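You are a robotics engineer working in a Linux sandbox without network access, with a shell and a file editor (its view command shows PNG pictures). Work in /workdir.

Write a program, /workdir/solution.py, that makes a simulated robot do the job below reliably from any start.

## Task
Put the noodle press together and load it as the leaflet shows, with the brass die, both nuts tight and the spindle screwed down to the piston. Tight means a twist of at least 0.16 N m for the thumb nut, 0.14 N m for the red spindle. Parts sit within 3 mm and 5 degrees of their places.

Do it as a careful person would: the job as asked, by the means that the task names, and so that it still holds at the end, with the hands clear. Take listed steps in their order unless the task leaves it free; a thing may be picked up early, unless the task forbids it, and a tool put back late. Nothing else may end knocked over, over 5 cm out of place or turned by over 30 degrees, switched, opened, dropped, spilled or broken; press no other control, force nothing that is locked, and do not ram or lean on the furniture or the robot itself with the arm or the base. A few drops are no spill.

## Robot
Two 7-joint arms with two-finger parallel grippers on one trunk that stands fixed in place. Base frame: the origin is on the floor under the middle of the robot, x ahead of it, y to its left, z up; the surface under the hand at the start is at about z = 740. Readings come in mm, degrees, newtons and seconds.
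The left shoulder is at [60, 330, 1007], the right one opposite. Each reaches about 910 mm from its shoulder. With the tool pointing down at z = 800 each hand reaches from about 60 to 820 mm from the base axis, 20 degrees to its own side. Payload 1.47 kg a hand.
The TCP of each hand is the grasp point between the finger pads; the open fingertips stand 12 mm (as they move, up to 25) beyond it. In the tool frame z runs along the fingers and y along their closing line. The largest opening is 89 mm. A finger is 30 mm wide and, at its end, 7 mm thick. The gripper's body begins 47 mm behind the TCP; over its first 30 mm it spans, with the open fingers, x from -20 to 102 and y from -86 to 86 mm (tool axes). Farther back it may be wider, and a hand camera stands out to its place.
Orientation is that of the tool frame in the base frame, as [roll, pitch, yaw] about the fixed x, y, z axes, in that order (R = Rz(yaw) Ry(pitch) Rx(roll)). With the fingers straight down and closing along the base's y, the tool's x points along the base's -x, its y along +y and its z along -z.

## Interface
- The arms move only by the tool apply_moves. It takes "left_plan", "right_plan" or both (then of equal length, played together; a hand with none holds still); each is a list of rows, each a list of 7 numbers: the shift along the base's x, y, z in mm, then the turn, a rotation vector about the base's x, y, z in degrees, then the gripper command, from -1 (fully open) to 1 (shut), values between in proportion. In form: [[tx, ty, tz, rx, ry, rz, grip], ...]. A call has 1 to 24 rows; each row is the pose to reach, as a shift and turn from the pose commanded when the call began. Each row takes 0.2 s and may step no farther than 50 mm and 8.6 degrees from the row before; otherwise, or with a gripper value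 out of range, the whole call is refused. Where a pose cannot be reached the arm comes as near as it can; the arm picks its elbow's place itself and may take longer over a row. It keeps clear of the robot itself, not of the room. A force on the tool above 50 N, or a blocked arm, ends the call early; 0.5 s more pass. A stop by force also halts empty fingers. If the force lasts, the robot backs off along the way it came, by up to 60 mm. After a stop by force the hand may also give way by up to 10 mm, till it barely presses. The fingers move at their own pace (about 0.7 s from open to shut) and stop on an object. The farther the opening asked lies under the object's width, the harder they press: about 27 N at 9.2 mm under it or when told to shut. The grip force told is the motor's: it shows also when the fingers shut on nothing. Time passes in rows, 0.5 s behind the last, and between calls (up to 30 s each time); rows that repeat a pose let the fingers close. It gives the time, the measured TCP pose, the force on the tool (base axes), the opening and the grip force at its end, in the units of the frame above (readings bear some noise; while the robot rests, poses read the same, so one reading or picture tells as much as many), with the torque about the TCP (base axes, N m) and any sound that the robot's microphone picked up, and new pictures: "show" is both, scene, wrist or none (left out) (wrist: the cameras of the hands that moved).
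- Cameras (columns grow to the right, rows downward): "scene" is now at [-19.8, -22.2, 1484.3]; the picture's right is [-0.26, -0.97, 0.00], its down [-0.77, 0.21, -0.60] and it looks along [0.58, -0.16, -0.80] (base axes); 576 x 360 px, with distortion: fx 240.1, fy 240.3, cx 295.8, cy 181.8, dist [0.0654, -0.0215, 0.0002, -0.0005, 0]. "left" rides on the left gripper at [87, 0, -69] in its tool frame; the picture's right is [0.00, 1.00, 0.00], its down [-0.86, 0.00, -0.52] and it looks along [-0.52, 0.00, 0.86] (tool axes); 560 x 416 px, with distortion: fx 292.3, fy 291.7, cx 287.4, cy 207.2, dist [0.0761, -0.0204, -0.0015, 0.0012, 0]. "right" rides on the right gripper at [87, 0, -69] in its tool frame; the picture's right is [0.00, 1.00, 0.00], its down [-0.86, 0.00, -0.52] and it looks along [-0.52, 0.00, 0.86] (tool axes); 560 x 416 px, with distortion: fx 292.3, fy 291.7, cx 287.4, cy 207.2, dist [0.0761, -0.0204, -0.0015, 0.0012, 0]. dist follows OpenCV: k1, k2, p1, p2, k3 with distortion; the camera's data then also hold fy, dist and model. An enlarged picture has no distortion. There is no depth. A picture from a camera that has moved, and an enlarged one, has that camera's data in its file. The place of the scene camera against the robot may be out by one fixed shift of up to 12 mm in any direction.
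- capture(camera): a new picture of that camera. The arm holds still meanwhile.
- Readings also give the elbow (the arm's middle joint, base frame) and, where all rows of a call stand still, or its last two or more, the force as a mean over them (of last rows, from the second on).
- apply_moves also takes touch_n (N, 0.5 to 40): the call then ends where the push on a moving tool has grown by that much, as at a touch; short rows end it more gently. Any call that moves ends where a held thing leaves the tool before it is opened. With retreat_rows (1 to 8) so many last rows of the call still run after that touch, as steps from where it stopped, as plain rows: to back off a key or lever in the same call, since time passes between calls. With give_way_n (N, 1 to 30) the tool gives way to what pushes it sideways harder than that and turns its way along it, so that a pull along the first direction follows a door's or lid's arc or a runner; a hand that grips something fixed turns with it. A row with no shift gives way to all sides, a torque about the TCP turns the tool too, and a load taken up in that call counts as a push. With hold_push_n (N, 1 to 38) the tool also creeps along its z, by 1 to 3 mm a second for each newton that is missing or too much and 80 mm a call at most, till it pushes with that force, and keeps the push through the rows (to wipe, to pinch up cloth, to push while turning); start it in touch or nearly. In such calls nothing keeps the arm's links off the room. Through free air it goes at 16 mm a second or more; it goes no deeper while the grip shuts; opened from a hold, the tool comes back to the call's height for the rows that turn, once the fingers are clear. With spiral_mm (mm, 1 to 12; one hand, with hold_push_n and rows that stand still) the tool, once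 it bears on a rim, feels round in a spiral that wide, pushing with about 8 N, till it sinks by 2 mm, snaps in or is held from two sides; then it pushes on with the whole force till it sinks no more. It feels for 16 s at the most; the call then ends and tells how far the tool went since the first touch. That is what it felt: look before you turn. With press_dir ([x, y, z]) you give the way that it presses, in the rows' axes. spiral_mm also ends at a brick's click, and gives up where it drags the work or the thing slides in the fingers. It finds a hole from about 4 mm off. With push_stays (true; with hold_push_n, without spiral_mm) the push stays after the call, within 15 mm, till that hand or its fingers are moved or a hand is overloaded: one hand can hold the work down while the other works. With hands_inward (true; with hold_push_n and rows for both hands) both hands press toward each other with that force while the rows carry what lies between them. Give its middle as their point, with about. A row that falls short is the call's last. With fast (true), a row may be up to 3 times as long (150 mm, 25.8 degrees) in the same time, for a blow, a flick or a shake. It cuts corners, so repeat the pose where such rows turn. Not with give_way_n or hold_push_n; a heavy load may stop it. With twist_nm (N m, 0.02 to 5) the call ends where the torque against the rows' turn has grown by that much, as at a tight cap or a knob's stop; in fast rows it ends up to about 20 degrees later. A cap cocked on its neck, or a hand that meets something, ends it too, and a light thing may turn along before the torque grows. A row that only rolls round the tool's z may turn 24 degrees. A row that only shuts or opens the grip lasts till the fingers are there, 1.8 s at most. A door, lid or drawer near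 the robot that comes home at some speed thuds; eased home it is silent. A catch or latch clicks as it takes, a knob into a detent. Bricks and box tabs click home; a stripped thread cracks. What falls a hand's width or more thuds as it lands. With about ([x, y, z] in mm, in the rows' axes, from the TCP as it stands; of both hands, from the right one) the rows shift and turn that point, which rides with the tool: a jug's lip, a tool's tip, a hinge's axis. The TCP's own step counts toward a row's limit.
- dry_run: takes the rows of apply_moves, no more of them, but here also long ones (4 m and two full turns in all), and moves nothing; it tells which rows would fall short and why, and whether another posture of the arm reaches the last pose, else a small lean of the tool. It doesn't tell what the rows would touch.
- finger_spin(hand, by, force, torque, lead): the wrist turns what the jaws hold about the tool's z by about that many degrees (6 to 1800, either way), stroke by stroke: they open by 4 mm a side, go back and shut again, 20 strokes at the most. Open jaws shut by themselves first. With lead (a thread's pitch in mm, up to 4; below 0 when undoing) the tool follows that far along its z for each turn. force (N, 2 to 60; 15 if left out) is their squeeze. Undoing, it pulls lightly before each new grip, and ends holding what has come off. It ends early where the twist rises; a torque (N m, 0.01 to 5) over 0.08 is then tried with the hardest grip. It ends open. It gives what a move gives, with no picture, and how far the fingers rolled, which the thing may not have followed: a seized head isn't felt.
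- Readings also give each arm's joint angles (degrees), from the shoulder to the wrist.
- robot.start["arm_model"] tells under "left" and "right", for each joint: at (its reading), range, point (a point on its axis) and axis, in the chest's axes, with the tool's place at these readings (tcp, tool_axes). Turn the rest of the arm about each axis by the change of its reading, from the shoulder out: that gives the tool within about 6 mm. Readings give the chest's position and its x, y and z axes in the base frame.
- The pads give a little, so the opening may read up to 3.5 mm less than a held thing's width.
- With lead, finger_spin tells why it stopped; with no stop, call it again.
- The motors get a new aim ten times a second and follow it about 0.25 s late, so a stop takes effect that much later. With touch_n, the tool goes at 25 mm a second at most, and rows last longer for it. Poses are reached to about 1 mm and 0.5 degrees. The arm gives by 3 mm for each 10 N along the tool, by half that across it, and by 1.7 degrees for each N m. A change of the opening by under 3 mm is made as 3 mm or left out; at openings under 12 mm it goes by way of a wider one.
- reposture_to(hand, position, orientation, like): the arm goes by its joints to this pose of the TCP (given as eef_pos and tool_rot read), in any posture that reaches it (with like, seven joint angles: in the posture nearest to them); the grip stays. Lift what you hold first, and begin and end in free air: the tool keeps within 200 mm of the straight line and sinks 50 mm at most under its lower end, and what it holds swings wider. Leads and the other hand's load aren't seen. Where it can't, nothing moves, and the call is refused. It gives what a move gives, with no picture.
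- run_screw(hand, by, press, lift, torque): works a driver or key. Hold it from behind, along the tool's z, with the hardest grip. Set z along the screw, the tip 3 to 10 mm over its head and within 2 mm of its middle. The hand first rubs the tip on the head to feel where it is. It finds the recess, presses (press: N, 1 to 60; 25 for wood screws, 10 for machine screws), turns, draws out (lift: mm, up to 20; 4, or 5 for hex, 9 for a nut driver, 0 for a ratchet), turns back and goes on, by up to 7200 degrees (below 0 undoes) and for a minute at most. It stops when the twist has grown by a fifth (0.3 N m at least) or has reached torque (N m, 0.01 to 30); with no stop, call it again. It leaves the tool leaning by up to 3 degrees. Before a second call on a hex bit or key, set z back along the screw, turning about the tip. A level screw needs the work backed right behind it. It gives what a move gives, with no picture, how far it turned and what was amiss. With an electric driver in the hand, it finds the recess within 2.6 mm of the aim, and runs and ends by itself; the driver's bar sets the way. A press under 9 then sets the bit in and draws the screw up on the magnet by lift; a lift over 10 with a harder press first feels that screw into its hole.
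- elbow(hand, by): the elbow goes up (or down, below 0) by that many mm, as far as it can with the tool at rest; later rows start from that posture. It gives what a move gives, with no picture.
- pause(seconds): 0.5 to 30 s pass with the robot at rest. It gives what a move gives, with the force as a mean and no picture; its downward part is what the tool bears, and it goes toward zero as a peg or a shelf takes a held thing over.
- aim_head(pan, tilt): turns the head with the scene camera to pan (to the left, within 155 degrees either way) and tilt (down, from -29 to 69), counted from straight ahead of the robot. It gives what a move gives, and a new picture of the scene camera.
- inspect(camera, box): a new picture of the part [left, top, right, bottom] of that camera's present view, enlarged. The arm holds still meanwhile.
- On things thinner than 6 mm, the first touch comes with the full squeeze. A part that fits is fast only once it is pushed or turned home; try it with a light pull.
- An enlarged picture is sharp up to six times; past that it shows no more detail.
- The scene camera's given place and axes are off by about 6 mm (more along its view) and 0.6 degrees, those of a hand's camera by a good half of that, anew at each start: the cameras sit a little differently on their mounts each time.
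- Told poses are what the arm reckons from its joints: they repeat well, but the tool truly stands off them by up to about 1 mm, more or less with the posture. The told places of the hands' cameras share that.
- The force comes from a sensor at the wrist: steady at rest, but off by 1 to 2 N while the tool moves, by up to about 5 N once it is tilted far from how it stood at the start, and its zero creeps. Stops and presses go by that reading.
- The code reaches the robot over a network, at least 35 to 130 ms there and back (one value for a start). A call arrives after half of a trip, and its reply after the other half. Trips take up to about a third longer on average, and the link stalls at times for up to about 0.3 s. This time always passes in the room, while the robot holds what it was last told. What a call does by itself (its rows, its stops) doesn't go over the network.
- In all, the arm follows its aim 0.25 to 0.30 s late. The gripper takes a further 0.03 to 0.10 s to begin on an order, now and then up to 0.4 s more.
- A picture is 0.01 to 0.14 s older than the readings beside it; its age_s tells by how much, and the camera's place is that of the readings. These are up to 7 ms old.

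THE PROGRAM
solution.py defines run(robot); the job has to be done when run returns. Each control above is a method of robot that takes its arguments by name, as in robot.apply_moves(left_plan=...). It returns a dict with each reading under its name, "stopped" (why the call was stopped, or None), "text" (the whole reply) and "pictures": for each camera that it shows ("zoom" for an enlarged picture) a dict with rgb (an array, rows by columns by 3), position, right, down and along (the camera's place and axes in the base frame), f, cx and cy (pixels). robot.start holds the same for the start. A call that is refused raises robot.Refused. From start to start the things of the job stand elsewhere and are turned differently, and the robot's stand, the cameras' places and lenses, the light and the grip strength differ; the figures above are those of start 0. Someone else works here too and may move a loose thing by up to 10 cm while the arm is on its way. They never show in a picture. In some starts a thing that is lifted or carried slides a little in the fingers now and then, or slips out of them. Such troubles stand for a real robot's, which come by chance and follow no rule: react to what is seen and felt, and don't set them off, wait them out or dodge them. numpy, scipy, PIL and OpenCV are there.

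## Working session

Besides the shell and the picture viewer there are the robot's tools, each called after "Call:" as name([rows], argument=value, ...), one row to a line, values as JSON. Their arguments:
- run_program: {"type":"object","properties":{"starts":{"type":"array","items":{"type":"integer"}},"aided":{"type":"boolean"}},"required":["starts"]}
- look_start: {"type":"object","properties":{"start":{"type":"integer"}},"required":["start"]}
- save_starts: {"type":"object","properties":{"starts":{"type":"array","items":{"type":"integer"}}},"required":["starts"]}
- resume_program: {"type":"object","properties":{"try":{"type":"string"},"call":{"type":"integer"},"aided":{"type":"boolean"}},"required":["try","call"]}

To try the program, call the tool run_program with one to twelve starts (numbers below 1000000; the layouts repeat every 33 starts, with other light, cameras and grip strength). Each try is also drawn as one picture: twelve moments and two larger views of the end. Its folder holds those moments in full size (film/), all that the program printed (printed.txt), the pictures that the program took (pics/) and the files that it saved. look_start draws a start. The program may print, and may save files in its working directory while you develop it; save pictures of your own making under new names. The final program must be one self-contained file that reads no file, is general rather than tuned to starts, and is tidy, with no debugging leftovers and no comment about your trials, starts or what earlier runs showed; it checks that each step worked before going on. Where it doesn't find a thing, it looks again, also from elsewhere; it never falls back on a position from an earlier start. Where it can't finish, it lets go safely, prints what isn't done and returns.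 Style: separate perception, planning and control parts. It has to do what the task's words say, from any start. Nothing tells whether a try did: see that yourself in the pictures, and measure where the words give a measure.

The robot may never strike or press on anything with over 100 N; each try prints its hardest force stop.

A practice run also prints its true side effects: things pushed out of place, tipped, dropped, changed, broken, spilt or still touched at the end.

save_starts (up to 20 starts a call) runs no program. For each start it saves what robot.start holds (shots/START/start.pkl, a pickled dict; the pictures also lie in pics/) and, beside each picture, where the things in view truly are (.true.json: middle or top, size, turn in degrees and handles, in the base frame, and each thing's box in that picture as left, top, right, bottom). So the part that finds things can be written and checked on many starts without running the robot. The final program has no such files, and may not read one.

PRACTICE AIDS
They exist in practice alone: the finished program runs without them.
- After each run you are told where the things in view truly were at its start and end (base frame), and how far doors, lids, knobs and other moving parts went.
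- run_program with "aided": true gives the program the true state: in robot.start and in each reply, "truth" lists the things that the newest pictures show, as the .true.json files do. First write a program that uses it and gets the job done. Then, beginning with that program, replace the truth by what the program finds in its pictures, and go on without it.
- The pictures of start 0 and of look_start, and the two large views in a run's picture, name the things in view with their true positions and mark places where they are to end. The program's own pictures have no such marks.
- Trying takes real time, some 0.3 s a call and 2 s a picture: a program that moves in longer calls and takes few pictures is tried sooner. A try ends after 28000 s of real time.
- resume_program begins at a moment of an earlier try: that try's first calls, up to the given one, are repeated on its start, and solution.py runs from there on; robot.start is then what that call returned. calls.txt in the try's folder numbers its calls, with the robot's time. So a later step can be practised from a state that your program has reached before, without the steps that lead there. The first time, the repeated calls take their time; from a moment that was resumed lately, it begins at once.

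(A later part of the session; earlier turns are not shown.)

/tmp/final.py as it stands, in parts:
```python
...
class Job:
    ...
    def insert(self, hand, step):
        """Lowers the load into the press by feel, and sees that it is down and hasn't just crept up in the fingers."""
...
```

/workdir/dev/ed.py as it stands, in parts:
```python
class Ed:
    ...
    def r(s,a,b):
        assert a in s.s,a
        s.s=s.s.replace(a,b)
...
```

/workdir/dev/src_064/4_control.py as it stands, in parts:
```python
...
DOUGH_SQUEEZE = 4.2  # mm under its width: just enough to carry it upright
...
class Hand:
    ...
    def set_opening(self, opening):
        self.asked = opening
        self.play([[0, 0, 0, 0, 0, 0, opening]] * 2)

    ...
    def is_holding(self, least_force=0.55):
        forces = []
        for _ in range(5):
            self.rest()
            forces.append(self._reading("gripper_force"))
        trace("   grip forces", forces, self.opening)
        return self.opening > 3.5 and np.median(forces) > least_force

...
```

```bash
cd /workdir && for s in 212 215 217; do echo == $s; grep -v " J \| err " runs/064_start$s/log.txt | awk '/== step 6/{p=1} /== step 7/{p=0} p' | cut -c1-150 | head -30; done
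```

```text
== 212
[196 345s] == step 6
[196 345s] plans cross bar [('Carry', (3.9), 'right', (0, 0, 0))]
[198 350s] look cross bar (([-0.34,  0.03,  0.93]), 0.61, 1.81, 0.7, 0.0)
[198 350s] approach gaps 5.53 6.45
[203 359s] closed cross bar 28.10 28.0 push [ 0.3 -0.4  0.1]
[205 360s] load [-0.25 -0.65  0.26] [-0.04 -0.26  0.05] 0.71 depth 12.00
[205 360s] lookout cross bar [-80.   0.  50.] [0.08 1.  ]
[206 363s] STOP apply_moves stopped in row 6 (right hand): the held thing left the tool; the commanded pose is now the measured one
[206 363s] PRINT setback: the cross bar slipped in the right hand
[206 363s] == step 6
[211 368s]    grip forces [(22.6), (22.9), (23.1), (22.6), (22.2)] 0.00
[211 368s] lost cross bar at [ 522.26 -310.45  836.3 ]
[215 376s]    suspect [ 533.15 -316.89  749.35] 0.54 1.49 (0, 0.71, 1.85, 0.4)
[215 376s] plans cross bar [('Carry', (3.8), 'right', (0, 0, 180))]
[217 384s] look cross bar (([ 0.61, -0.52,  0.86]), 0.61, 1.77, 0.72, 0.0)
[217 384s] approach gaps 5.68 6.53
[222 392s] closed cross bar 28.10 28.0 push [-0.4 -0.  -0.1]
[224 393s] load [-0.3   0.07  0.56] [-0.04 -0.17  0.26] 0.69 depth 9.00
[224 393s] lookout cross bar [-80.   0.  50.] [0.09 1.  ]
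[226 400s] load [-0.06 -0.19  0.44] [ 0.12 -0.11  0.05] 0.67 depth 10.00
[227 400s] press [ 0.36  0.51 -0.  ] 0.01 0.51
[233 409s]    dip 0.60 [-0.1  -0.01 -0.2 ] [-0.06  0.01 -0.02]
[234 411s] lower left 0.55
[235 411s] load [-0.19  0.03  0.06] [-0.52 -0.05  0.03] 0.73 depth 10.00
[235 411s] inserted 0.48
[238 415s] press [ 0.02 -0.04 -0.13] -0.00 0.59
[239 415s] placed cross bar [-0.03 -0.26 -0.54] 1.12 0.66
== 215
[205 363s] == step 6
[205 363s] plans cross bar [('Carry', (8.0), 'right', (0, -22, 0))]
[208 372s] look cross bar (([-0.13,  0.19, -0.2 ]), 0.7, 1.76, 0.49, 0.0)
[208 372s] approach gaps 4.11 3.91
[213 380s] closed cross bar 28.00 25.3 push [0.3 0.1 0.4]
[215 382s] load [ 0.34 -0.02  0.  ] [ 0.1  -1.71 -0.14] 0.75 depth 11.00
[215 382s] lookout cross bar [-80. -55.  25.] [0. 1.]
[216 385s] STOP apply_moves stopped in row 6 (right hand): the held thing left the tool; the commanded pose is now the measured one
[216 385s] PRINT setback: the cross bar slipped in the right hand
[216 385s] == step 6
[221 390s]    grip forces [(20.1), (20.5), (20.3), (19.9), (20.1)] 0.00
[221 390s] lost cross bar at [669.58 -82.49 922.17]
[225 396s]    suspect [670.74 -79.57 747.49] 0.64 1.76 (0, 0.71, 1.95, 0.56)
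[225 396s] plans cross bar [('Carry', (8.1), 'right', (0, 22, 180))]
[227 402s] look cross bar (([-0.05,  0.09,  0.09]), 0.69, 1.83, 0.46, 0.0)
[227 402s] approach gaps 3.86 3.96
[232 410s] closed cross bar 28.00 25.1 push [-0.4 -0.1  0.7]
[234 411s] load [ 0.61 -1.49 -0.18] [-0.19 -1.56 -0.28] 0.74 depth 10.50
[234 411s] lookout cross bar [-80. -55.  25.] [0. 1.]
[236 417s] load [-0.28  0.36 -0.52] [ 0.02 -0.3   0.  ] 0.70 depth 11.00
[237 417s] press [-0.42  0.2   0.33] 0.16 0.54
[243 427s]    dip -0.60 [-0.08 -0.62  0.3 ] [-0.01 -0.06 -0.02]
[244 429s] lower left 3.44
[245 430s]    ease 3.40 [-0.08 -0.12  3.3 ] [-0.07 -0.03 -0.02]
[246 431s]    ease 3.40 [-0.79 -0.62  6.1 ] [-0.1  -0.03 -0.01]
[247 432s]    ease 3.40 [-0.79 -0.52  6.3 ] [-0.12 -0.03 -0.01]
[248 433s]    ease 3.40 [-1.29 -0.92  7.2 ] [-0.11 -0.04  0.  ]
[249 434s]    ease 3.40 [ 0.   -0.62  8.3 ] [-0.09 -0.08  0.02]
[251 435s] load [-1.01  0.02  2.76] [-0.16 -1.75 -0.18] 0.74 depth 9.00
[251 435s] inserted 0.52
== 217
[203 356s] == step 6
[203 356s] plans cross bar [('Carry', (4.2), 'left', (0, 0, 0))]
[207 367s] look cross bar (([0.52, 0.2 , 0.72]), 0.54, 1.76, 0.7, 0.0)
[209 367s]    suspect [588.82 -95.05 749.14] 0.55 1.78 (0, 0.54, 1.76, 0.65)
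[210 367s]    suspect [ 597.21 -159.57  748.53] 0.43 1.07 (180, 0.45, 0.98, 0.7)
[211 367s]    suspect [567.49 -89.45 754.25] 0.18 1.14 (0, 0.54, 1.47, 0.66)
[211 367s] approach gaps 5.85 6.58
[216 378s] closed cross bar 27.90 28.6 push [ 0.6 -0.6  0.2]
[217 380s] STOP apply_moves stopped in row 5 (left hand): the held thing left the tool; the commanded pose is now the measured one
[217 380s] PRINT setback: the cross bar slipped in the left hand
[217 380s] == step 6
[222 385s]    grip forces [(21.6), (21.1), (21.5), (21.3), (21.5)] 0.00
[222 385s] lost cross bar at [588.55 -94.13 789.98]
[228 398s]    suspect [581.38 -95.54 749.11] 0.57 1.65 (0, 0.64, 1.83, 0.32)
[228 398s] plans cross bar [('Carry', (4.0), 'left', (0, 0, 180))]
[232 409s] look cross bar (([-0.13, -0.24,  0.32]), 0.55, 1.77, 0.65, 0.0)
[234 409s]    suspect [580.76 -95.74 749.24] 0.55 1.69 (0, 0.55, 1.77, 0.64)
[235 409s]    suspect [ 589.54 -166.87  747.95] 0.46 1.04 (180, 0.45, 0.98, 0.62)
[236 409s]    suspect [498.55  35.35 754.01] 0.15 1.04 None
[236 409s] approach gaps 4.15 4.47
[241 420s] closed cross bar 27.90 27.9 push [ 0.  -0.3  0.2]
[243 422s] load [ 0.16 -0.4   0.37] [-0.22 -0.35  0.13] 0.66 depth 14.00
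[243 422s] lookout cross bar [80.  0. 50.] [0.08 1.  ]
[245 428s] load [-0.19  0.05  0.13] [-0.05  0.09 -0.17] 0.64 depth 14.00
[246 428s] press [-0.4   0.15  0.39] 0.25 0.49
[252 437s]    dip 0.10 [ 0.1  0.2 -0. ] [-0.04  0.02 -0.  ]
[253 440s] lower left 0.14
[254 440s] load [-0.45  0.09  0.34] [-0.06 -0.01  0.09] 0.72 depth 11.00
[254 440s] inserted -0.20
[257 444s] press [-0.05 -0.38  0.  ] -0.09 0.53
```

```bash
cd /workdir && for s in 208 210 213; do echo == $s; grep -v " J \| err \|stroke \|creep" runs/064_start$s/log.txt | awk '/== step 7/{p=1} /== step 9/{p=0} p' | grep -B9 -A7 "setback" | cut -c1-140 | head -48; done
```

```text
== 208
[264 456s]    ease 3.20 [0.6 0.  6.2] [ 0.04  0.06 -0.01]
[265 457s]    ease 2.60 [ 0.2 -0.4  6.8] [0.07 0.04 0.  ]
[266 458s]    ease 2.40 [ 0.6 -0.2  7.2] [0.07 0.04 0.  ]
[267 459s]    ease 1.90 [ 1.5 -0.   7.4] [0.03 0.03 0.  ]
[268 460s]    ease 0.80 [ 2.  -0.1  7. ] [ 0.03  0.02 -0.01]
[269 461s]    ease -4.00 [-1.   -0.11  3.9 ] [ 0.03 -0.01  0.  ]
[271 462s] load [-2.65  0.08 -1.58] [  0.02 -34.98   0.01] 0.83 depth 12.00
[271 462s] inserted -1.07
[276 468s]    grip forces [(20.9), (21.), (20.9), (20.5), (21.)] 30.10
[278 470s] PRINT setback: the thumb nut has caught on one side
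[278 470s] == step 7
[283 476s]    grip forces [(21.6), (20.8), (21.1), (20.3), (20.7)] 30.10
[284 476s] load [ 0.49  0.24 -0.27] [0.06 1.36 0.05] 0.77 depth 13.00
[287 480s] load [ 0.67 -0.31 -0.14] [-0.08  1.33 -0.07] 0.86 depth 13.00
[288 480s] press [-0.37 -0.15  0.66] 0.30 0.49
[292 487s] lower left 2.30
[293 488s]    ease 2.30 [-0.1  0.3  2.9] [-0.   -0.01  0.  ]
== 210
[389 689s] lower left 0.73
[390 689s] load [ 0.09 -0.13  0.09] [-0.05 -0.36 -0.03] 0.86 depth 9.00
[390 689s] inserted 0.68
[392 692s]    first turn 30 986.10 [-0.34  1.35 -0.  ] -0.02
[394 694s]    first turn 30 985.90 [ 0.15 -0.05  0.2 ] -0.05
[396 696s]    pull 986.80 [ 0.95  0.25 -0.2 ]
[397 698s]    pull 988.40 [ 0.75  0.15 -0.  ]
[398 699s]    pull 990.40 [ 0.55  0.15 -0.2 ]
[403 704s]    grip forces [(27.7), (27.6), (28.), (28.4), (27.8)] 29.60
[405 706s] PRINT setback: the thumb nut doesn't catch its thread
[405 706s] == step 8
[410 712s]    grip forces [(27.4), (28.4), (28.4), (28.), (27.9)] 29.60
[411 712s] load [-0.44 -0.06 -0.8 ] [-0.03 -2.37 -0.02] 0.89 depth 9.00
[413 715s] load [-0.22  0.14 -0.15] [ 0.04 -0.88  0.03] 0.88 depth 9.00
[414 715s] press [ 0.11  0.3  -0.28] -0.09 0.59
[418 722s] lower left 2.61
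[419 723s]    ease 3.10 [-0.7  0.1  2. ] [0.02 0.02 0.01]
== 213
[232 382s] == step 7
[232 382s] plans thumb nut [('Carry', (4.1), 'right', (0, 0, 180))]
[234 387s] look thumb nut (([-0.09, -0.7 ,  0.22]), 0.8, 2.24, 0.56, 0.0)
[234 387s] approach gaps 6.70 6.93
[239 395s] closed thumb nut 30.00 27.6 push [0.1 0.1 0.1]
[241 396s] load [-0.23  0.39 -1.25] [ 0.06 -0.04  0.  ] 0.90 depth 13.00
[242 400s] STOP apply_moves stopped in row 7 (right hand): the held thing left the tool; the commanded pose is now the measured one
[242 400s] PRINT setback: the thumb nut slipped in the right hand
[242 400s] == step 7
[247 405s]    grip forces [(22.7), (23.5), (22.9), (22.9), (22.7)] 0.00
[247 405s] lost thumb nut at [ 632.13 -119.7   931.2 ]
[251 411s]    suspect [ 631.98 -118.52  748.02] 0.63 2.05 (0, 0.86, 2.31, 0.67)
[251 411s] plans thumb nut [('Carry', (4.1), 'right', (0, 0, 0))]
[251 411s] winding [[ 613.  -28.  950.  -11.  -11.  -25.]
 [ 638.  -26.  850.    6.    8.   -9.]
 [ 632. -119.  845.   -0.   -0.  -25.]]
[253 421s] look thumb nut (([-0.19,  0.02,  0.14]), 0.85, 2.29, 0.57, 0.0)
[253 421s] approach gaps 6.50 6.63
[258 428s] closed thumb nut 30.00 28.2 push [ 0.  -0.1  0.1]
[260 430s] load [ 0.03  0.11 -0.36] [-0.02  0.11 -0.  ] 0.89 depth 13.00
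[261 433s] STOP apply_moves stopped in row 6 (right hand): the held thing left the tool; the commanded pose is now the measured one
[261 433s] PRINT setback: the thumb nut slipped in the right hand
[261 433s] == step 7
[266 438s]    grip forces [(22.7), (23.), (22.3), (23.2), (22.8)] 0.00
[266 438s] lost thumb nut at [ 631.16 -119.13  907.25]
[270 444s]    suspect [ 630.88 -119.03  748.02] 0.62 2.02 (0, 0.85, 2.29, 0.65)
[270 444s] plans thumb nut [('Carry', (4.4), 'right', (0, 5, 180))]
[270 444s] winding [[ 612.  -27.  950.  -11.  -11.  -25.]
 [ 630.  -31.  851.    6.    3.    4.]
 [ 624. -123.  847.    1.   -5.  -11.]]
[272 454s] look thumb nut (([-0.86, -0.02,  0.16]), 0.82, 2.31, 0.63, 0.0)
[272 454s] approach gaps 7.57 7.73
[277 461s] closed thumb nut 29.20 27.6 push [-0.1 -0.1  0.1]
[278 463s] STOP apply_moves stopped in row 5 (right hand): the held thing left the tool; the commanded pose is now the measured one
[278 463s] PRINT setback: the thumb nut slipped in the right hand
[278 463s] == step 7
[283 468s]    grip forces [(17.7), (18.), (17.4), (17.8), (17.3)] 0.00
[283 468s] lost thumb nut at [ 630.13 -118.92  789.07]
[287 475s]    suspect [ 630.98 -118.57  747.92] 0.64 2.06 (0, 0.84, 2.28, 0.63)
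[287 475s] plans thumb nut [('Carry', (4.4), 'right', (0, -5, 0))]
[287 475s] winding [[ 610.  -27.  949.  -11.  -11.  -25.]
 [ 630.  -30.  851.    6.    3.    4.]
```

```bash
cd /workdir && grep -v " J \|creep\|ease " runs/064_start208/log.txt | awk '/== step 7/{p=1} p' | awk '/ stroke /{n++; s=s" "$4; next} {if(n){print "   strokes:"s; n=0; s=""} print}' | cut -c1-170 | head -90
```

```text
[245 425s] == step 7
[245 425s] plans thumb nut [('Carry', (4.9), 'left', (0, -5, 0))]
[247 430s] look thumb nut (([-0.92,  0.95,  0.03]), 0.77, 2.18, 0.7, 0.0)
[247 430s]       err [0.07 0.68 0.38]
[247 430s] approach gaps 7.38 7.41
[252 438s] closed thumb nut 30.10 20.7 push [0.1 0.2 0.2]
[254 440s]       err [-0.23  0.6  -0.42]
[254 440s] load [-0.22 -0.36 -0.02] [-0.15 -0.19 -0.01] 0.85 depth 10.00
[256 446s]       err [-0.83  0.21 -0.16]
[256 446s] load [0.03 0.13 0.06] [-0.18 -0.28 -0.02] 0.83 depth 10.00
[257 446s] press [0.41 0.51 0.93] -0.33 0.51
[261 452s] lower left 3.41
[271 462s]       err [-2.71 -0.6  -0.64]
[271 462s] load [-2.65  0.08 -1.58] [  0.02 -34.98   0.01] 0.83 depth 12.00
[271 462s] inserted -1.07
[276 468s]    grip forces [(20.9), (21.), (20.9), (20.5), (21.)] 30.10
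[278 470s] PRINT setback: the thumb nut has caught on one side
[278 470s] == step 7
[283 476s]    grip forces [(21.6), (20.8), (21.1), (20.3), (20.7)] 30.10
[284 476s]       err [-2.77 -0.4  -0.83]
[284 476s] load [ 0.49  0.24 -0.27] [0.06 1.36 0.05] 0.77 depth 13.00
[287 480s]       err [-0.62 -0.97 -1.34]
[287 480s] load [ 0.67 -0.31 -0.14] [-0.08  1.33 -0.07] 0.86 depth 13.00
[288 480s] press [-0.37 -0.15  0.66] 0.30 0.49
[292 487s] lower left 2.30
[304 499s]       err [ 0.09 -0.52 -0.89]
[304 499s] load [ 1.45 -0.15 -0.49] [-0.04 -0.35 -0.03] 0.88 depth 14.00
[304 499s] inserted 2.52
[304 499s]    spiral from 980.30
[305 504s] STOP apply_moves stopped in row 2 (left hand): it sank and bears again, or is held from two sides; the commanded pose is now the measured one
[305 504s]    spiral to 974.60
[307 505s]       err [-0.03 -0.51  0.14]
[307 505s] load [1.26 0.13 0.02] [ 0.03 -0.31  0.02] 0.90 depth 14.00
[308 507s] lower left -2.45
[309 507s]       err [ 0.06 -0.47  0.32]
[309 507s] load [ 0.17  0.01 -0.09] [-0.    0.15 -0.  ] 0.90 depth 14.00
[309 507s] inserted -2.27
[311 510s]    first turn 25 974.50 [0.06 0.18 3.5 ] 0.05
[313 512s]    first turn 25 974.40 [ 1.55 -0.18  2.8 ] 0.06
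[315 515s]    pull 974.60 [ 0.65 -0.78 -3.  ]
[318 520s] strokes left (0, 0, 0) 180 6.90 travel 6.66
[320 524s] press [ 0.3   0.16 -1.28] 0.14 0.41
[321 524s] on thread [-0.71 -0.82  1.11] 0.82
[321 524s]       err [ 0.01 -0.71  0.07]
[326 533s] closed thumb nut 30.10 21.5 push [-1.1  0.1  0.2]
   strokes: 180 180 180 180 180 180 180 180 180 180 180 180 41
[431 756s] PRINT the thumb nut is tight at 0.31 N m
[432 756s] press [-0.63 -0.08  0.39] -0.06 0.49
[433 756s] placed thumb nut [-0.39  0.34 -0.55] 0.31 0.80
[433 756s]       err [-0.08 -0.4   0.14]
[433 756s] == step 8
[433 756s] plans thumb nut [('Carry', (8.8), 'right', (0, -15, 0))]
[436 766s] look thumb nut (([-0.24, -1.01,  0.1 ]), 0.82, 2.31, 0.72, 0.0)
[436 766s]       err [ 0.52 -0.13  0.42]
[436 766s] approach gaps 3.13 3.23
[441 773s] closed thumb nut 29.70 21.0 push [ 0.  -0.4 -0.1]
[443 775s]       err [ 0.25  0.56 -0.11]
[443 775s] load [-0.05  0.11  0.09] [0.05 0.3  0.01] 0.84 depth 11.00
[446 782s]       err [-0.02  0.19  0.66]
[446 782s] load [-0.05  0.16 -0.21] [-0.07  0.19 -0.02] 0.80 depth 11.00
[447 782s] press [-0.15 -0.95 -0.03] -0.16 0.58
[451 789s] lower left -1.41
[452 789s]       err [0.32 0.69 0.32]
[452 789s] load [0.5  0.05 0.07] [ 0.02 -0.01  0.  ] 0.84 depth 10.50
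[452 789s] inserted -1.35
[454 793s]    first turn 45 979.40 [1.96 1.06 3.2 ] 0.06
[456 796s]    first turn 45 978.80 [1.2 1.4 3. ] 0.03
[458 798s]    pull 978.80 [-0.5 -2.7 -1.9]
[459 799s]    pull 978.90 [-1.2 -2.9 -2.8]
[460 800s]    pull 978.90 [-0.9 -3.  -4.9]
[463 805s] strokes right (0, -22, 0) 105 8.70 travel 7.16
[465 810s] press [0.11 0.73 0.03] -0.10 0.59
[466 810s] on thread [-0.3  -0.19  0.05] 0.93
[466 810s]       err [ 0.18  0.54 -0.1 ]
[471 819s] closed thumb nut 29.00 20.9 push [-0.   0.1  0.2]
   strokes: 105 105 105 105 105 105 105 105 105 105 105 105 105 105 105 105 105 105 105 105 44
[640 1112s] PRINT the thumb nut is tight at 0.30 N m
[641 1112s] press [-0.02 -0.3  -0.41] -0.02 0.64
[642 1112s] placed thumb nut [-0.06  0.12  0.81] 0.56 0.85
[642 1112s]       err [0.33 0.33 1.09]
[642 1112s] == step 9
[642 1112s] plans spindle [('Carry', (8.7), 'right', (0, -30, 0))]
[646 1122s] look spindle (([-5.56,  3.86,  1.57]), 0.71, 2.03, 0.55, 71.2)
[646 1122s]       err [-2.8   2.24  0.92]
[646 1122s] approach gaps 11.97 12.42
[651 1132s] closed spindle 46.90 21.1 push [-0.5  0.3  0.4]
[653 1133s]       err [-1.02  1.22  0.22]
[653 1133s] load [ 0.33 -1.    1.16] [ 12.28  -0.19 -12.96] 0.82 depth 12.00
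[653 1133s] lookout spindle [-80. -30.   0.] [0.77 1.  ]
[657 1145s]       err [0.94 0.47 0.09]
```

```bash
cd /workdir && python3 - <<'EOF'
import sys; sys.path.insert(0,'dev')
from ed import Ed
with Ed('src/4_control.py') as e:
    e.r('''        for extra in 1.6 * lying + 0.8 * np.arange(4):
            self.set_opening(width - DOUGH_SQUEEZE - extra)
            if self.is_holding(1.6 if lying else 1.1):
''','''        squeeze, force = (DOUGH_SQUEEZE + 1.6, 1.6) if lying else (DOUGH_SQUEEZE, 1.05)
        for extra in (0.0, 0.4, 1.2, 2.4):
            self.set_opening(width - squeeze - extra)
            if self.is_holding(force):
''')
EOF
python3 dev/final.py && cp solution.py dev/sol_065.py && rm -rf dev/src_065 && cp -r src dev/src_065; diff dev/sol_052.py solution.py
```

```text
undefined set()
2897 lines, longest 120 over 120: 0 over 140: 0
1780c1780
< DOUGH_SQUEEZE = 6.5  # mm under its width: enough to carry it, far from denting it
---
> DOUGH_SQUEEZE = 4.2  # mm under its width: just enough to carry it upright
1957c1957
<     def is_holding(self):
---
>     def is_holding(self, least_force=0.55):
1959c1959
<         for _ in range(4):
---
>         for _ in range(5):
1962c1962,1976
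<         return self.opening > 3.5 and np.mean(forces) > 0.7
---
>         return self.opening > 3.5 and np.median(forces) > least_force
> 
>     def grip_softly(self, width, lying):
>         """Closes on the dough no farther than it takes to carry it, or to turn it over; tells whether it is held."""
>         squeeze, force = (DOUGH_SQUEEZE + 1.6, 1.6) if lying else (DOUGH_SQUEEZE, 1.05)
>         for extra in (0.0, 0.4, 1.2, 2.4):
>             self.set_opening(width - squeeze - extra)
>             if self.is_holding(force):
>                 return self.opening < width + 2.0
>             self.set_opening(roomy_opening(width))
>         return False
> 
>     def grip_hard(self, width):
>         self.set_opening(0.0)
>         return abs(self.opening - width) <= 6.0
1964,1965c1978,1980
<     def close_on(self, shape, tool, width):
<         """Comes along the tool's axis to a pose and grips a thing of some width there."""
---
>     def close_on(self, thing, grip):
>         """Comes along the tool's axis to a thing, and takes it with a grip."""
>         tool, soft = thing.frame @ grip.frame, thing.shape is DOUGH
1969c1984
<             raise Trouble(f"the fingers met something on their way to the {shape.name}")
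---
>             raise Trouble(f"the fingers met something on their way to the {thing.shape.name}")
1972,1975c1987,1988
<         soft = shape is DOUGH
<         self.set_opening(width - DOUGH_SQUEEZE if soft else 0.0)
<         if soft and not self.is_holding() or abs(self.opening + soft * DOUGH_SQUEEZE - width) > 6.0:
<             self.set_opening(roomy_opening(width))
---
>         if not (self.grip_softly(grip.width, lean(thing.frame) > 45) if soft else self.grip_hard(grip.width)):
>             self.set_opening(roomy_opening(grip.width))
1977c1990
<             raise Trouble(f"the fingers didn't close on the {shape.name}")
---
>             raise Trouble(f"the fingers didn't close on the {thing.shape.name}")
2449c2462
<         hand.close_on(thing.shape, thing.frame @ way.grip.frame, way.grip.width)
---
>         hand.close_on(thing, way.grip)
2530c2543
<         taker.close_on(seen.shape, seen.frame @ grip.frame, grip.width)
---
>         taker.close_on(seen, grip)
2767c2780
<         hand.close_on(step.shape, thing.frame @ plan.grip.frame, plan.grip.width)
---
>         hand.close_on(thing, plan.grip)
```

Call:
run_program(starts=[135,136,137,138,139,140,141,142,143,144,145,146])

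```text
start 135: the program ran to its end; ended at 1319 s after 773 calls; force stops 0; side effects: none; picture: runs/065_start135/film.png
truly, at the start (base frame, mm): noodle press stand middle [599.0, -52.0, 847.0], turned -11.0 degrees; noodle dish middle [474.0, 117.0, 759.0], turned -22.0 degrees; wooden cradle middle [638.0, 249.0, 748.0], turned 87.0 degrees; brass die middle [466.0, 255.0, 750.0], turned -114.0 degrees; steel barrel middle [383.0, -497.0, 775.0], turned -174.0 degrees; rice dough middle [752.0, -225.0, 766.0], turned 140.0 degrees; piston middle [576.0, -499.0, 757.0], turned -47.0 degrees; cross bar middle [443.0, -228.0, 749.0], turned -127.0 degrees; thumb nut middle [485.0, -524.0, 748.0], turned 89.0 degrees; thumb nut middle [422.0, -6.0, 748.0], turned -10.0 degrees; red spindle middle [617.0, -200.0, 756.0], turned -162.0 degrees; dough board middle [447.0, -390.0, 742.0], turned -94.0 degrees; spindle rest middle [628.0, -388.0, 755.0], turned -94.0 degrees
truly, at the end (base frame, mm): noodle press stand middle [599.0, -52.0, 847.0], turned -11.0 degrees; noodle dish middle [599.0, -52.0, 783.0], turned 9.0 degrees; wooden cradle middle [599.0, -52.0, 824.0], turned 169.0 degrees; brass die middle [598.0, -52.0, 834.0], turned -149.0 degrees; steel barrel middle [598.0, -52.0, 872.0], turned 174.0 degrees; rice dough middle [597.0, -50.0, 863.0], turned 150.0 degrees; piston middle [598.0, -52.0, 907.0], turned -3.0 degrees; cross bar middle [599.0, -52.0, 936.0], turned 169.0 degrees; thumb nut middle [677.0, -67.0, 950.0], turned 69.0 degrees; thumb nut middle [520.0, -37.0, 950.0], turned -6.0 degrees; red spindle middle [599.0, -52.0, 957.0], turned -46.0 degrees
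setback: the brass die slipped in the left hand
setback: the cross bar slipped in the right hand
setback: the thumb nut slipped in the right hand
the thumb nut is tight at 0.31 N m
the thumb nut is tight at 0.31 N m
the spindle is tight at 0.87 N m
the press is put together and loaded

start 136: the program ran to its end; ended at 1106 s after 632 calls; force stops 0; side effects: none; picture: runs/065_start136/film.png
truly, at the start (base frame, mm): noodle press stand middle [504.0, -104.0, 847.0], turned -101.0 degrees; noodle dish middle [340.0, -124.0, 759.0], turned 76.0 degrees; wooden cradle middle [600.0, 140.0, 748.0], turned -73.0 degrees; brass die middle [442.0, 169.0, 750.0], turned 133.0 degrees; steel barrel middle [368.0, -225.0, 775.0], turned 57.0 degrees; rice dough middle [347.0, -467.0, 769.0], turned 50.0 degrees; piston middle [626.0, -462.0, 757.0], turned -141.0 degrees; cross bar middle [600.0, -291.0, 749.0], turned 167.0 degrees; thumb nut middle [616.0, -190.0, 748.0], turned 168.0 degrees; thumb nut middle [598.0, -370.0, 748.0], turned 59.0 degrees; red spindle middle [371.0, -331.0, 756.0], turned -42.0 degrees; dough board middle [397.0, -448.0, 742.0], turned -79.0 degrees; spindle rest middle [517.0, -445.0, 755.0], turned -102.0 degrees; slotted steel die middle [486.0, 312.0, 750.0], turned -102.0 degrees
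truly, at the end (base frame, mm): noodle press stand middle [504.0, -103.0, 847.0], turned -101.0 degrees; noodle dish middle [504.0, -103.0, 783.0], turned 105.0 degrees; wooden cradle middle [504.0, -103.0, 824.0], turned -101.0 degrees; brass die middle [504.0, -103.0, 834.0], turned 110.0 degrees; steel barrel middle [504.0, -103.0, 872.0], turned 55.0 degrees; rice dough middle [503.0, -102.0, 863.0], turned 107.0 degrees; piston middle [505.0, -102.0, 907.0], turned -98.0 degrees; cross bar middle [505.0, -103.0, 936.0], turned -101.0 degrees; thumb nut middle [520.0, -25.0, 950.0], turned 167.0 degrees; thumb nut middle [489.0, -182.0, 950.0], turned 85.0 degrees; red spindle middle [505.0, -103.0, 957.0], turned -54.0 degrees
the thumb nut is tight at 0.28 N m
the thumb nut is tight at 0.36 N m
the spindle is tight at 0.31 N m
the press is put together and loaded

start 137: the program ran to its end; ended at 1344 s after 716 calls; force stops 0; side effects: none; picture: runs/065_start137/film.png
truly, at the start (base frame, mm): noodle press stand middle [626.0, 206.0, 847.0], turned 108.0 degrees; noodle dish middle [408.0, 323.0, 759.0], turned 102.0 degrees; wooden cradle middle [525.0, 532.0, 748.0], turned 126.0 degrees; brass die middle [339.0, 419.0, 750.0], turned -11.0 degrees; steel barrel middle [436.0, 67.0, 775.0], turned -144.0 degrees; rice dough middle [417.0, -8.0, 766.0], turned 10.0 degrees; piston middle [461.0, 165.0, 757.0], turned 121.0 degrees; cross bar middle [838.0, 16.0, 749.0], turned -71.0 degrees; thumb nut middle [384.0, 194.0, 748.0], turned -34.0 degrees; thumb nut middle [607.0, 22.0, 748.0], turned 100.0 degrees; red spindle middle [682.0, -217.0, 756.0], turned -138.0 degrees; dough board middle [515.0, -178.0,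 742.0], turned -77.0 degrees; slotted steel die middle [340.0, 551.0, 750.0], turned -77.0 degrees; spindle rest middle [686.0, -123.0, 755.0], turned -77.0 degrees
truly, at the end (base frame, mm): noodle press stand middle [626.0, 206.0, 847.0], turned 108.0 degrees; noodle dish middle [627.0, 206.0, 783.0], turned 31.0 degrees; wooden cradle middle [627.0, 206.0, 824.0], turned 108.0 degrees; brass die middle [627.0, 206.0, 834.0], turned -52.0 degrees; steel barrel middle [628.0, 206.0, 872.0], turned -121.0 degrees; rice dough middle [628.0, 208.0, 863.0], turned 41.0 degrees; piston middle [627.0, 206.0, 907.0], turned 124.0 degrees; cross bar middle [626.0, 207.0, 936.0], turned -72.0 degrees; thumb nut middle [602.0, 283.0, 950.0], turned 4.0 degrees; thumb nut middle [651.0, 130.0, 950.0], turned -80.0 degrees; red spindle middle [626.0, 207.0, 957.0], turned -72.0 degrees
setback: the fingers didn't close on the dough
setback: the dough lies differently than seen before
the thumb nut is tight at 0.29 N m
setback: the thumb nut slipped in the left hand
the thumb nut is tight at 0.31 N m
the spindle is tight at 0.52 N m
the press is put together and loaded

start 138: the program ran to its end; ended at 1293 s after 730 calls; force stops 0; side effects: none; picture: runs/065_start138/film.png
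truly, at the start (base frame, mm): noodle press stand middle [629.0, 20.0, 847.0], turned 155.0 degrees; noodle dish middle [435.0, -67.0, 759.0], turned -177.0 degrees; wooden cradle middle [630.0, 291.0, 748.0], turned -87.0 degrees; brass die middle [744.0, 197.0, 750.0], turned 28.0 degrees; steel barrel middle [546.0, -182.0, 775.0], turned 25.0 degrees; rice dough middle [431.0, -155.0, 766.0], turned 172.0 degrees; piston middle [709.0, -183.0, 757.0], turned -43.0 degrees; cross bar middle [546.0, -362.0, 749.0], turned -77.0 degrees; thumb nut middle [391.0, -260.0, 748.0], turned -119.0 degrees; thumb nut middle [804.0, -301.0, 748.0], turned 100.0 degrees; dough board middle [468.0, -380.0, 742.0], turned -93.0 degrees; spindle rest middle [649.0, -375.0, 755.0], turned -93.0 degrees; slotted steel die middle [506.0, 369.0, 750.0], turned -93.0 degrees
truly, at the end (base frame, mm): noodle press stand middle [630.0, 20.0, 847.0], turned 155.0 degrees; noodle dish middle [630.0, 20.0, 783.0], turned 113.0 degrees; wooden cradle middle [630.0, 20.0, 824.0], turned -25.0 degrees; brass die middle [630.0, 21.0, 834.0], turned -5.0 degrees; steel barrel middle [630.0, 21.0, 872.0], turned -29.0 degrees; rice dough middle [631.0, 23.0, 863.0], turned -155.0 degrees; piston middle [630.0, 21.0, 907.0], turned -27.0 degrees; cross bar middle [630.0, 21.0, 936.0], turned -24.0 degrees; thumb nut middle [557.0, 54.0, 950.0], turned -83.0 degrees; thumb nut middle [702.0, -13.0, 950.0], turned 68.0 degrees; red spindle middle [630.0, 20.0, 958.0], turned -24.0 degrees
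setback: the fingers met something on their way to the brass die
setback: the brass die lies differently than seen before
the thumb nut is tight at 0.33 N m
the thumb nut is tight at 0.36 N m
the spindle is tight at 0.28 N m
the press is put together and loaded

start 139: the program ran to its end; ended at 1146 s after 639 calls; force stops 0; side effects: none; picture: runs/065_start139/film.png
truly, at the start (base frame, mm): noodle press stand middle [534.0, 280.0, 847.0], turned -69.0 degrees; noodle dish middle [351.0, 393.0, 759.0], turned -7.0 degrees; wooden cradle middle [513.0, 578.0, 748.0], turned 137.0 degrees; brass die middle [322.0, 515.0, 750.0], turned -59.0 degrees; steel barrel middle [662.0, 309.0, 775.0], turned 25.0 degrees; rice dough middle [629.0, -154.0, 766.0], turned 108.0 degrees; piston middle [375.0, 242.0, 757.0], turned -52.0 degrees; cross bar middle [557.0, 98.0, 749.0], turned 24.0 degrees; thumb nut middle [441.0, 29.0, 748.0], turned 14.0 degrees; thumb nut middle [721.0, 139.0, 748.0], turned -67.0 degrees; red spindle middle [701.0, -132.0, 756.0], turned 92.0 degrees; dough board middle [526.0, -106.0, 742.0], turned -75.0 degrees; slotted steel die middle [333.0, 618.0, 750.0], turned -75.0 degrees; spindle rest middle [696.0, -47.0, 755.0], turned -75.0 degrees; noodle press leaflet middle [824.0, 424.0, 873.0], turned -82.0 degrees
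truly, at the end (base frame, mm): noodle press stand middle [534.0, 280.0, 847.0], turned -69.0 degrees; noodle dish middle [534.0, 281.0, 783.0], turned -29.0 degrees; wooden cradle middle [534.0, 280.0, 824.0], turned 111.0 degrees; brass die middle [535.0, 280.0, 834.0], turned -112.0 degrees; steel barrel middle [535.0, 280.0, 872.0], turned 6.0 degrees; piston middle [536.0, 280.0, 908.0], turned -46.0 degrees; cross bar middle [534.0, 280.0, 936.0], turned -69.0 degrees; thumb nut middle [563.0, 206.0, 950.0], turned 55.0 degrees; thumb nut middle [505.0, 355.0, 950.0], turned -76.0 degrees; red spindle middle [534.0, 280.0, 957.0], turned -94.0 degrees
the thumb nut is tight at 0.33 N m
the thumb nut is tight at 0.29 N m
the spindle is tight at 0.44 N m
the press is put together and loaded

start 140: the program ran to its end; ended at 1122 s after 615 calls; force stops 0; side effects: none; picture: runs/065_start140/film.png
truly, at the start (base frame, mm): noodle press stand middle [554.0, -67.0, 847.0], turned -29.0 degrees; noodle dish middle [614.0, 97.0, 759.0], turned -93.0 degrees; wooden cradle middle [714.0, 308.0, 748.0], turned 135.0 degrees; brass die middle [506.0, 121.0, 750.0], turned 148.0 degrees; steel barrel middle [444.0, -271.0, 775.0], turned -40.0 degrees; rice dough middle [457.0, -191.0, 766.0], turned 41.0 degrees; piston middle [599.0, -222.0, 757.0], turned -99.0 degrees; cross bar middle [408.0, -537.0, 749.0], turned -33.0 degrees; thumb nut middle [370.0, -331.0, 748.0], turned -48.0 degrees; thumb nut middle [730.0, -405.0, 748.0], turned 160.0 degrees; red spindle middle [550.0, -346.0, 756.0], turned -86.0 degrees; slotted steel die middle [509.0, 324.0, 750.0], turned -100.0 degrees; dough board middle [387.0, -416.0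, 742.0], turned -100.0 degrees; spindle rest middle [567.0, -432.0, 755.0], turned -100.0 degrees
truly, at the end (base frame, mm): noodle press stand middle [554.0, -68.0, 847.0], turned -29.0 degrees; noodle dish middle [554.0, -68.0, 783.0], turned -120.0 degrees; wooden cradle middle [554.0, -68.0, 824.0], turned 151.0 degrees; brass die middle [554.0, -68.0, 834.0], turned 115.0 degrees; steel barrel middle [554.0, -68.0, 872.0], turned -59.0 degrees; rice dough middle [553.0, -67.0, 863.0], turned 53.0 degrees; piston middle [555.0, -67.0, 908.0], turned -88.0 degrees; cross bar middle [554.0, -68.0, 936.0], turned -29.0 degrees; thumb nut middle [484.0, -29.0, 950.0], turned 0.0 degrees; thumb nut middle [624.0, -106.0, 950.0], turned 163.0 degrees; red spindle middle [554.0, -68.0, 957.0], turned 121.0 degrees
the thumb nut is tight at 0.31 N m
the thumb nut is tight at 0.35 N m
the spindle is tight at 0.57 N m
the press is put together and loaded

start 141: the program ran to its end; ended at 1448 s after 773 calls; force stops 0; side effects: none; picture: runs/065_start141/film.png
truly, at the start (base frame, mm): noodle press stand middle [680.0, 150.0, 847.0], turned 91.0 degrees; noodle dish middle [504.0, 202.0, 759.0], turned 75.0 degrees; wooden cradle middle [667.0, 370.0, 748.0], turned 145.0 degrees; brass die middle [472.0, 389.0, 750.0], turned 27.0 degrees; steel barrel middle [697.0, -315.0, 775.0], turned 154.0 degrees; rice dough middle [509.0, 9.0, 766.0], turned 79.0 degrees; piston middle [574.0, -318.0, 757.0], turned 134.0 degrees; cross bar middle [640.0, -146.0, 749.0], turned -94.0 degrees; thumb nut middle [886.0, -66.0, 748.0], turned -154.0 degrees; thumb nut middle [862.0, 94.0, 748.0], turned 2.0 degrees; red spindle middle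 [713.0, -23.0, 756.0], turned 74.0 degrees; dough board middle [557.0, -207.0, 742.0], turned -87.0 degrees
truly, at the end (base frame, mm): noodle press stand middle [644.0, 145.0, 847.0], turned 78.0 degrees; noodle dish middle [644.0, 144.0, 783.0], turned 24.0 degrees; wooden cradle middle [644.0, 144.0, 824.0], turned 78.0 degrees; brass die middle [643.0, 144.0, 834.0], turned -40.0 degrees; steel barrel middle [643.0, 145.0, 872.0], turned 147.0 degrees; rice dough middle [644.0, 147.0, 863.0], turned 82.0 degrees; piston middle [643.0, 144.0, 907.0], turned -127.0 degrees; cross bar middle [644.0, 145.0, 936.0], turned -102.0 degrees; thumb nut middle [660.0, 223.0, 950.0], turned -125.0 degrees; thumb nut middle [628.0, 66.0, 950.0], turned -10.0 degrees; red spindle middle [644.0, 145.0, 957.0], turned -168.0 degrees
setback: the fingers met something on their way to the cross bar
setback: the cross bar lies differently than seen before
the thumb nut is tight at 0.34 N m
the thumb nut is tight at 0.34 N m
setback: the spindle lies differently than seen before
the spindle is tight at 0.53 N m
the press is put together and loaded

start 142: the program ran to its end; ended at 1338 s after 830 calls; force stops 0; side effects: none; picture: runs/065_start142/film.png
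truly, at the start (base frame, mm): noodle press stand middle [672.0, 42.0, 847.0], turned -79.0 degrees; noodle dish middle [498.0, 27.0, 759.0], turned 60.0 degrees; wooden cradle middle [723.0, 346.0, 748.0], turned -80.0 degrees; brass die middle [584.0, 281.0, 750.0], turned 1.0 degrees; steel barrel middle [493.0, -193.0, 775.0], turned 2.0 degrees; rice dough middle [700.0, -469.0, 766.0], turned -19.0 degrees; piston middle [535.0, -472.0, 757.0], turned -82.0 degrees; cross bar middle [639.0, -231.0, 749.0], turned 28.0 degrees; thumb nut middle [510.0, -111.0, 748.0], turned 165.0 degrees; thumb nut middle [837.0, -316.0, 748.0], turned -10.0 degrees; red spindle middle [604.0, -343.0, 756.0], turned 111.0 degrees; dough board middle [527.0, -389.0, 742.0], turned -94.0 degrees; slotted steel die middle [576.0, 359.0, 750.0], turned -94.0 degrees
truly, at the end (base frame, mm): noodle press stand middle [672.0, 42.0, 847.0], turned -79.0 degrees; noodle dish middle [672.0, 42.0, 783.0], turned 30.0 degrees; wooden cradle middle [672.0, 41.0, 824.0], turned -79.0 degrees; brass die middle [672.0, 41.0, 834.0], turned 42.0 degrees; steel barrel middle [672.0, 41.0, 872.0], turned 13.0 degrees; piston middle [672.0, 41.0, 907.0], turned 40.0 degrees; cross bar middle [672.0, 41.0, 936.0], turned 101.0 degrees; thumb nut middle [657.0, 120.0, 950.0], turned 139.0 degrees; thumb nut middle [687.0, -37.0, 950.0], turned -39.0 degrees; red spindle middle [672.0, 41.0, 957.0], turned -65.0 degrees
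the thumb nut is tight at 0.28 N m
the thumb nut is tight at 0.32 N m
the spindle is tight at 0.49 N m
the press is put together and loaded

start 143: the program ran to its end; ended at 1364 s after 792 calls; force stops 0; side effects: none; picture: runs/065_start143/film.png
truly, at the start (base frame, mm): noodle press stand middle [599.0, 22.0, 847.0], turned -7.0 degrees; noodle dish middle [452.0, 204.0, 759.0], turned -3.0 degrees; wooden cradle middle [544.0, 334.0, 748.0], turned 154.0 degrees; brass die middle [621.0, 177.0, 750.0], turned -157.0 degrees; steel barrel middle [435.0, -387.0, 775.0], turned 83.0 degrees; rice dough middle [504.0, -182.0, 766.0], turned 163.0 degrees; piston middle [356.0, -266.0, 757.0], turned -72.0 degrees; cross bar middle [800.0, -225.0, 749.0], turned -63.0 degrees; thumb nut middle [588.0, -164.0, 748.0], turned 80.0 degrees; thumb nut middle [421.0, -126.0, 748.0], turned 110.0 degrees; red spindle middle [667.0, -173.0, 756.0], turned -40.0 degrees; dough board middle [421.0, -283.0, 742.0], turned -98.0 degrees; spindle rest middle [601.0, -293.0, 755.0], turned -98.0 degrees; slotted steel die middle [515.0, 461.0, 750.0], turned -98.0 degrees
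truly, at the end (base frame, mm): noodle press stand middle [599.0, 22.0, 847.0], turned -7.0 degrees; noodle dish middle [598.0, 22.0, 783.0], turned 43.0 degrees; wooden cradle middle [599.0, 22.0, 824.0], turned 172.0 degrees; brass die middle [599.0, 23.0, 834.0], turned 176.0 degrees; steel barrel middle [599.0, 22.0, 872.0], turned 136.0 degrees; rice dough middle [598.0, 21.0, 863.0], turned -15.0 degrees; piston middle [600.0, 22.0, 907.0], turned -31.0 degrees; cross bar middle [600.0, 21.0, 936.0], turned -8.0 degrees; thumb nut middle [520.0, 32.0, 950.0], turned 118.0 degrees; thumb nut middle [678.0, 11.0, 950.0], turned 179.0 degrees; red spindle middle [600.0, 21.0, 957.0], turned 8.0 degrees
setback: the fingers didn't close on the dish
setback: the dish lies differently than seen before
setback: the dough slipped in the right hand
setback: the dough slipped in the left hand
setback: the thumb nut slipped in the left hand
the thumb nut is tight at 0.29 N m
the thumb nut is tight at 0.31 N m
the spindle is tight at 0.57 N m
the press is put together and loaded

start 144: the program ran to its end; ended at 1256 s after 734 calls; force stops 0; side effects: none; picture: runs/065_start144/film.png
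truly, at the start (base frame, mm): noodle press stand middle [679.0, 29.0, 847.0], turned -9.0 degrees; noodle dish middle [511.0, 214.0, 759.0], turned -16.0 degrees; wooden cradle middle [704.0, 352.0, 748.0], turned 93.0 degrees; brass die middle [758.0, 148.0, 750.0], turned 128.0 degrees; steel barrel middle [507.0, -33.0, 775.0], turned -171.0 degrees; rice dough middle [595.0, -389.0, 766.0], turned -150.0 degrees; piston middle [741.0, -270.0, 757.0], turned -180.0 degrees; cross bar middle [807.0, -172.0, 749.0], turned 8.0 degrees; thumb nut middle [613.0, -168.0, 748.0], turned 43.0 degrees; thumb nut middle [472.0, -263.0, 748.0], turned -132.0 degrees; red spindle middle [557.0, -142.0, 756.0], turned -65.0 degrees; slotted steel die middle [596.0, 363.0, 750.0], turned -97.0 degrees; dough board middle [513.0, -383.0, 742.0], turned -97.0 degrees
truly, at the end (base frame, mm): noodle press stand middle [679.0, 29.0, 847.0], turned -9.0 degrees; noodle dish middle [679.0, 29.0, 783.0], turned 6.0 degrees; wooden cradle middle [679.0, 29.0, 824.0], turned -8.0 degrees; brass die middle [679.0, 29.0, 834.0], turned 89.0 degrees; steel barrel middle [679.0, 28.0, 872.0], turned 136.0 degrees; cross bar middle [679.0, 29.0, 936.0], turned -8.0 degrees; thumb nut middle [600.0, 41.0, 950.0], turned 74.0 degrees; thumb nut middle [758.0, 17.0, 950.0], turned -111.0 degrees; red spindle middle [679.0, 29.0, 957.0], turned -64.0 degrees
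the thumb nut is tight at 0.29 N m
the thumb nut is tight at 0.32 N m
the spindle is tight at 0.32 N m
the press is put together and loaded

start 145: the program ran to its end; ended at 1205 s after 672 calls; force stops 0; side effects: none; picture: runs/065_start145/film.png
truly, at the start (base frame, mm): noodle press stand middle [438.0, -93.0, 847.0], turned -174.0 degrees; noodle dish middle [393.0, 152.0, 759.0], turned -166.0 degrees; wooden cradle middle [560.0, 273.0, 748.0], turned -88.0 degrees; brass die middle [547.0, 84.0, 750.0], turned 106.0 degrees; steel barrel middle [610.0, -290.0, 775.0], turned 140.0 degrees; rice dough middle [553.0, -419.0, 769.0], turned -173.0 degrees; piston middle [624.0, -77.0, 757.0], turned 21.0 degrees; cross bar middle [546.0, -532.0, 749.0], turned -179.0 degrees; thumb nut middle [688.0, -312.0, 748.0], turned -121.0 degrees; thumb nut middle [472.0, -196.0, 748.0], turned 117.0 degrees; red spindle middle [359.0, -295.0, 756.0], turned -154.0 degrees; slotted steel die middle [343.0, 286.0, 750.0], turned -82.0 degrees; noodle press leaflet middle [799.0, 75.0, 873.0], turned -70.0 degrees; dough board middle [509.0, -438.0, 742.0], turned -90.0 degrees; spindle rest middle [624.0, -418.0, 755.0], turned -82.0 degrees
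truly, at the end (base frame, mm): noodle press stand middle [437.0, -93.0, 847.0], turned -173.0 degrees; noodle dish middle [439.0, -93.0, 783.0], turned -149.0 degrees; wooden cradle middle [438.0, -93.0, 824.0], turned 6.0 degrees; brass die middle [438.0, -93.0, 834.0], turned 98.0 degrees; steel barrel middle [438.0, -94.0, 872.0], turned -179.0 degrees; piston middle [439.0, -93.0, 907.0], turned 21.0 degrees; cross bar middle [437.0, -93.0, 936.0], turned -173.0 degrees; thumb nut middle [358.0, -102.0, 950.0], turned -80.0 degrees; thumb nut middle [517.0, -84.0, 950.0], turned -167.0 degrees; red spindle middle [437.0, -93.0, 957.0], turned -138.0 degrees
the thumb nut is tight at 0.32 N m
the thumb nut is tight at 0.30 N m
the spindle is tight at 0.46 N m
the press is put together and loaded

start 146: the program ran to its end; ended at 1220 s after 654 calls; force stops 0; side effects: none; picture: runs/065_start146/film.png
truly, at the start (base frame, mm): noodle press stand middle [584.0, -109.0, 847.0], turned -88.0 degrees; noodle dish middle [427.0, -159.0, 759.0], turned 72.0 degrees; wooden cradle middle [666.0, 180.0, 748.0], turned 109.0 degrees; brass die middle [511.0, 110.0, 750.0], turned -99.0 degrees; steel barrel middle [789.0, -314.0, 775.0], turned -128.0 degrees; rice dough middle [359.0, -518.0, 766.0], turned -14.0 degrees; piston middle [360.0, -427.0, 757.0], turned -107.0 degrees; cross bar middle [531.0, -316.0, 749.0], turned -174.0 degrees; thumb nut middle [723.0, -52.0, 748.0], turned 43.0 degrees; thumb nut middle [395.0, -251.0, 748.0], turned -87.0 degrees; red spindle middle [540.0, -529.0, 756.0], turned -134.0 degrees; dough board middle [435.0, -445.0, 742.0], turned -98.0 degrees; spindle rest middle [615.0, -455.0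, 755.0], turned -98.0 degrees; slotted steel die middle [533.0, 299.0, 750.0], turned -98.0 degrees; noodle press leaflet middle [916.0, 84.0, 873.0], turned -96.0 degrees
truly, at the end (base frame, mm): noodle press stand middle [584.0, -109.0, 847.0], turned -88.0 degrees; noodle dish middle [585.0, -109.0, 783.0], turned 131.0 degrees; wooden cradle middle [584.0, -109.0, 824.0], turned 92.0 degrees; brass die middle [585.0, -110.0, 834.0], turned -102.0 degrees; steel barrel middle [585.0, -109.0, 872.0], turned -81.0 degrees; piston middle [586.0, -109.0, 907.0], turned -74.0 degrees; cross bar middle [584.0, -109.0, 936.0], turned -88.0 degrees; thumb nut middle [582.0, -29.0, 950.0], turned 24.0 degrees; thumb nut middle [586.0, -189.0, 950.0], turned -74.0 degrees; red spindle middle [584.0, -109.0, 957.0], turned -173.0 degrees
setback: the dough slipped in the right hand
setback: the cross bar slipped in the right hand
the thumb nut is tight at 0.30 N m
the thumb nut is tight at 0.34 N m
the spindle is tight at 0.35 N m
the press is put together and loaded
```

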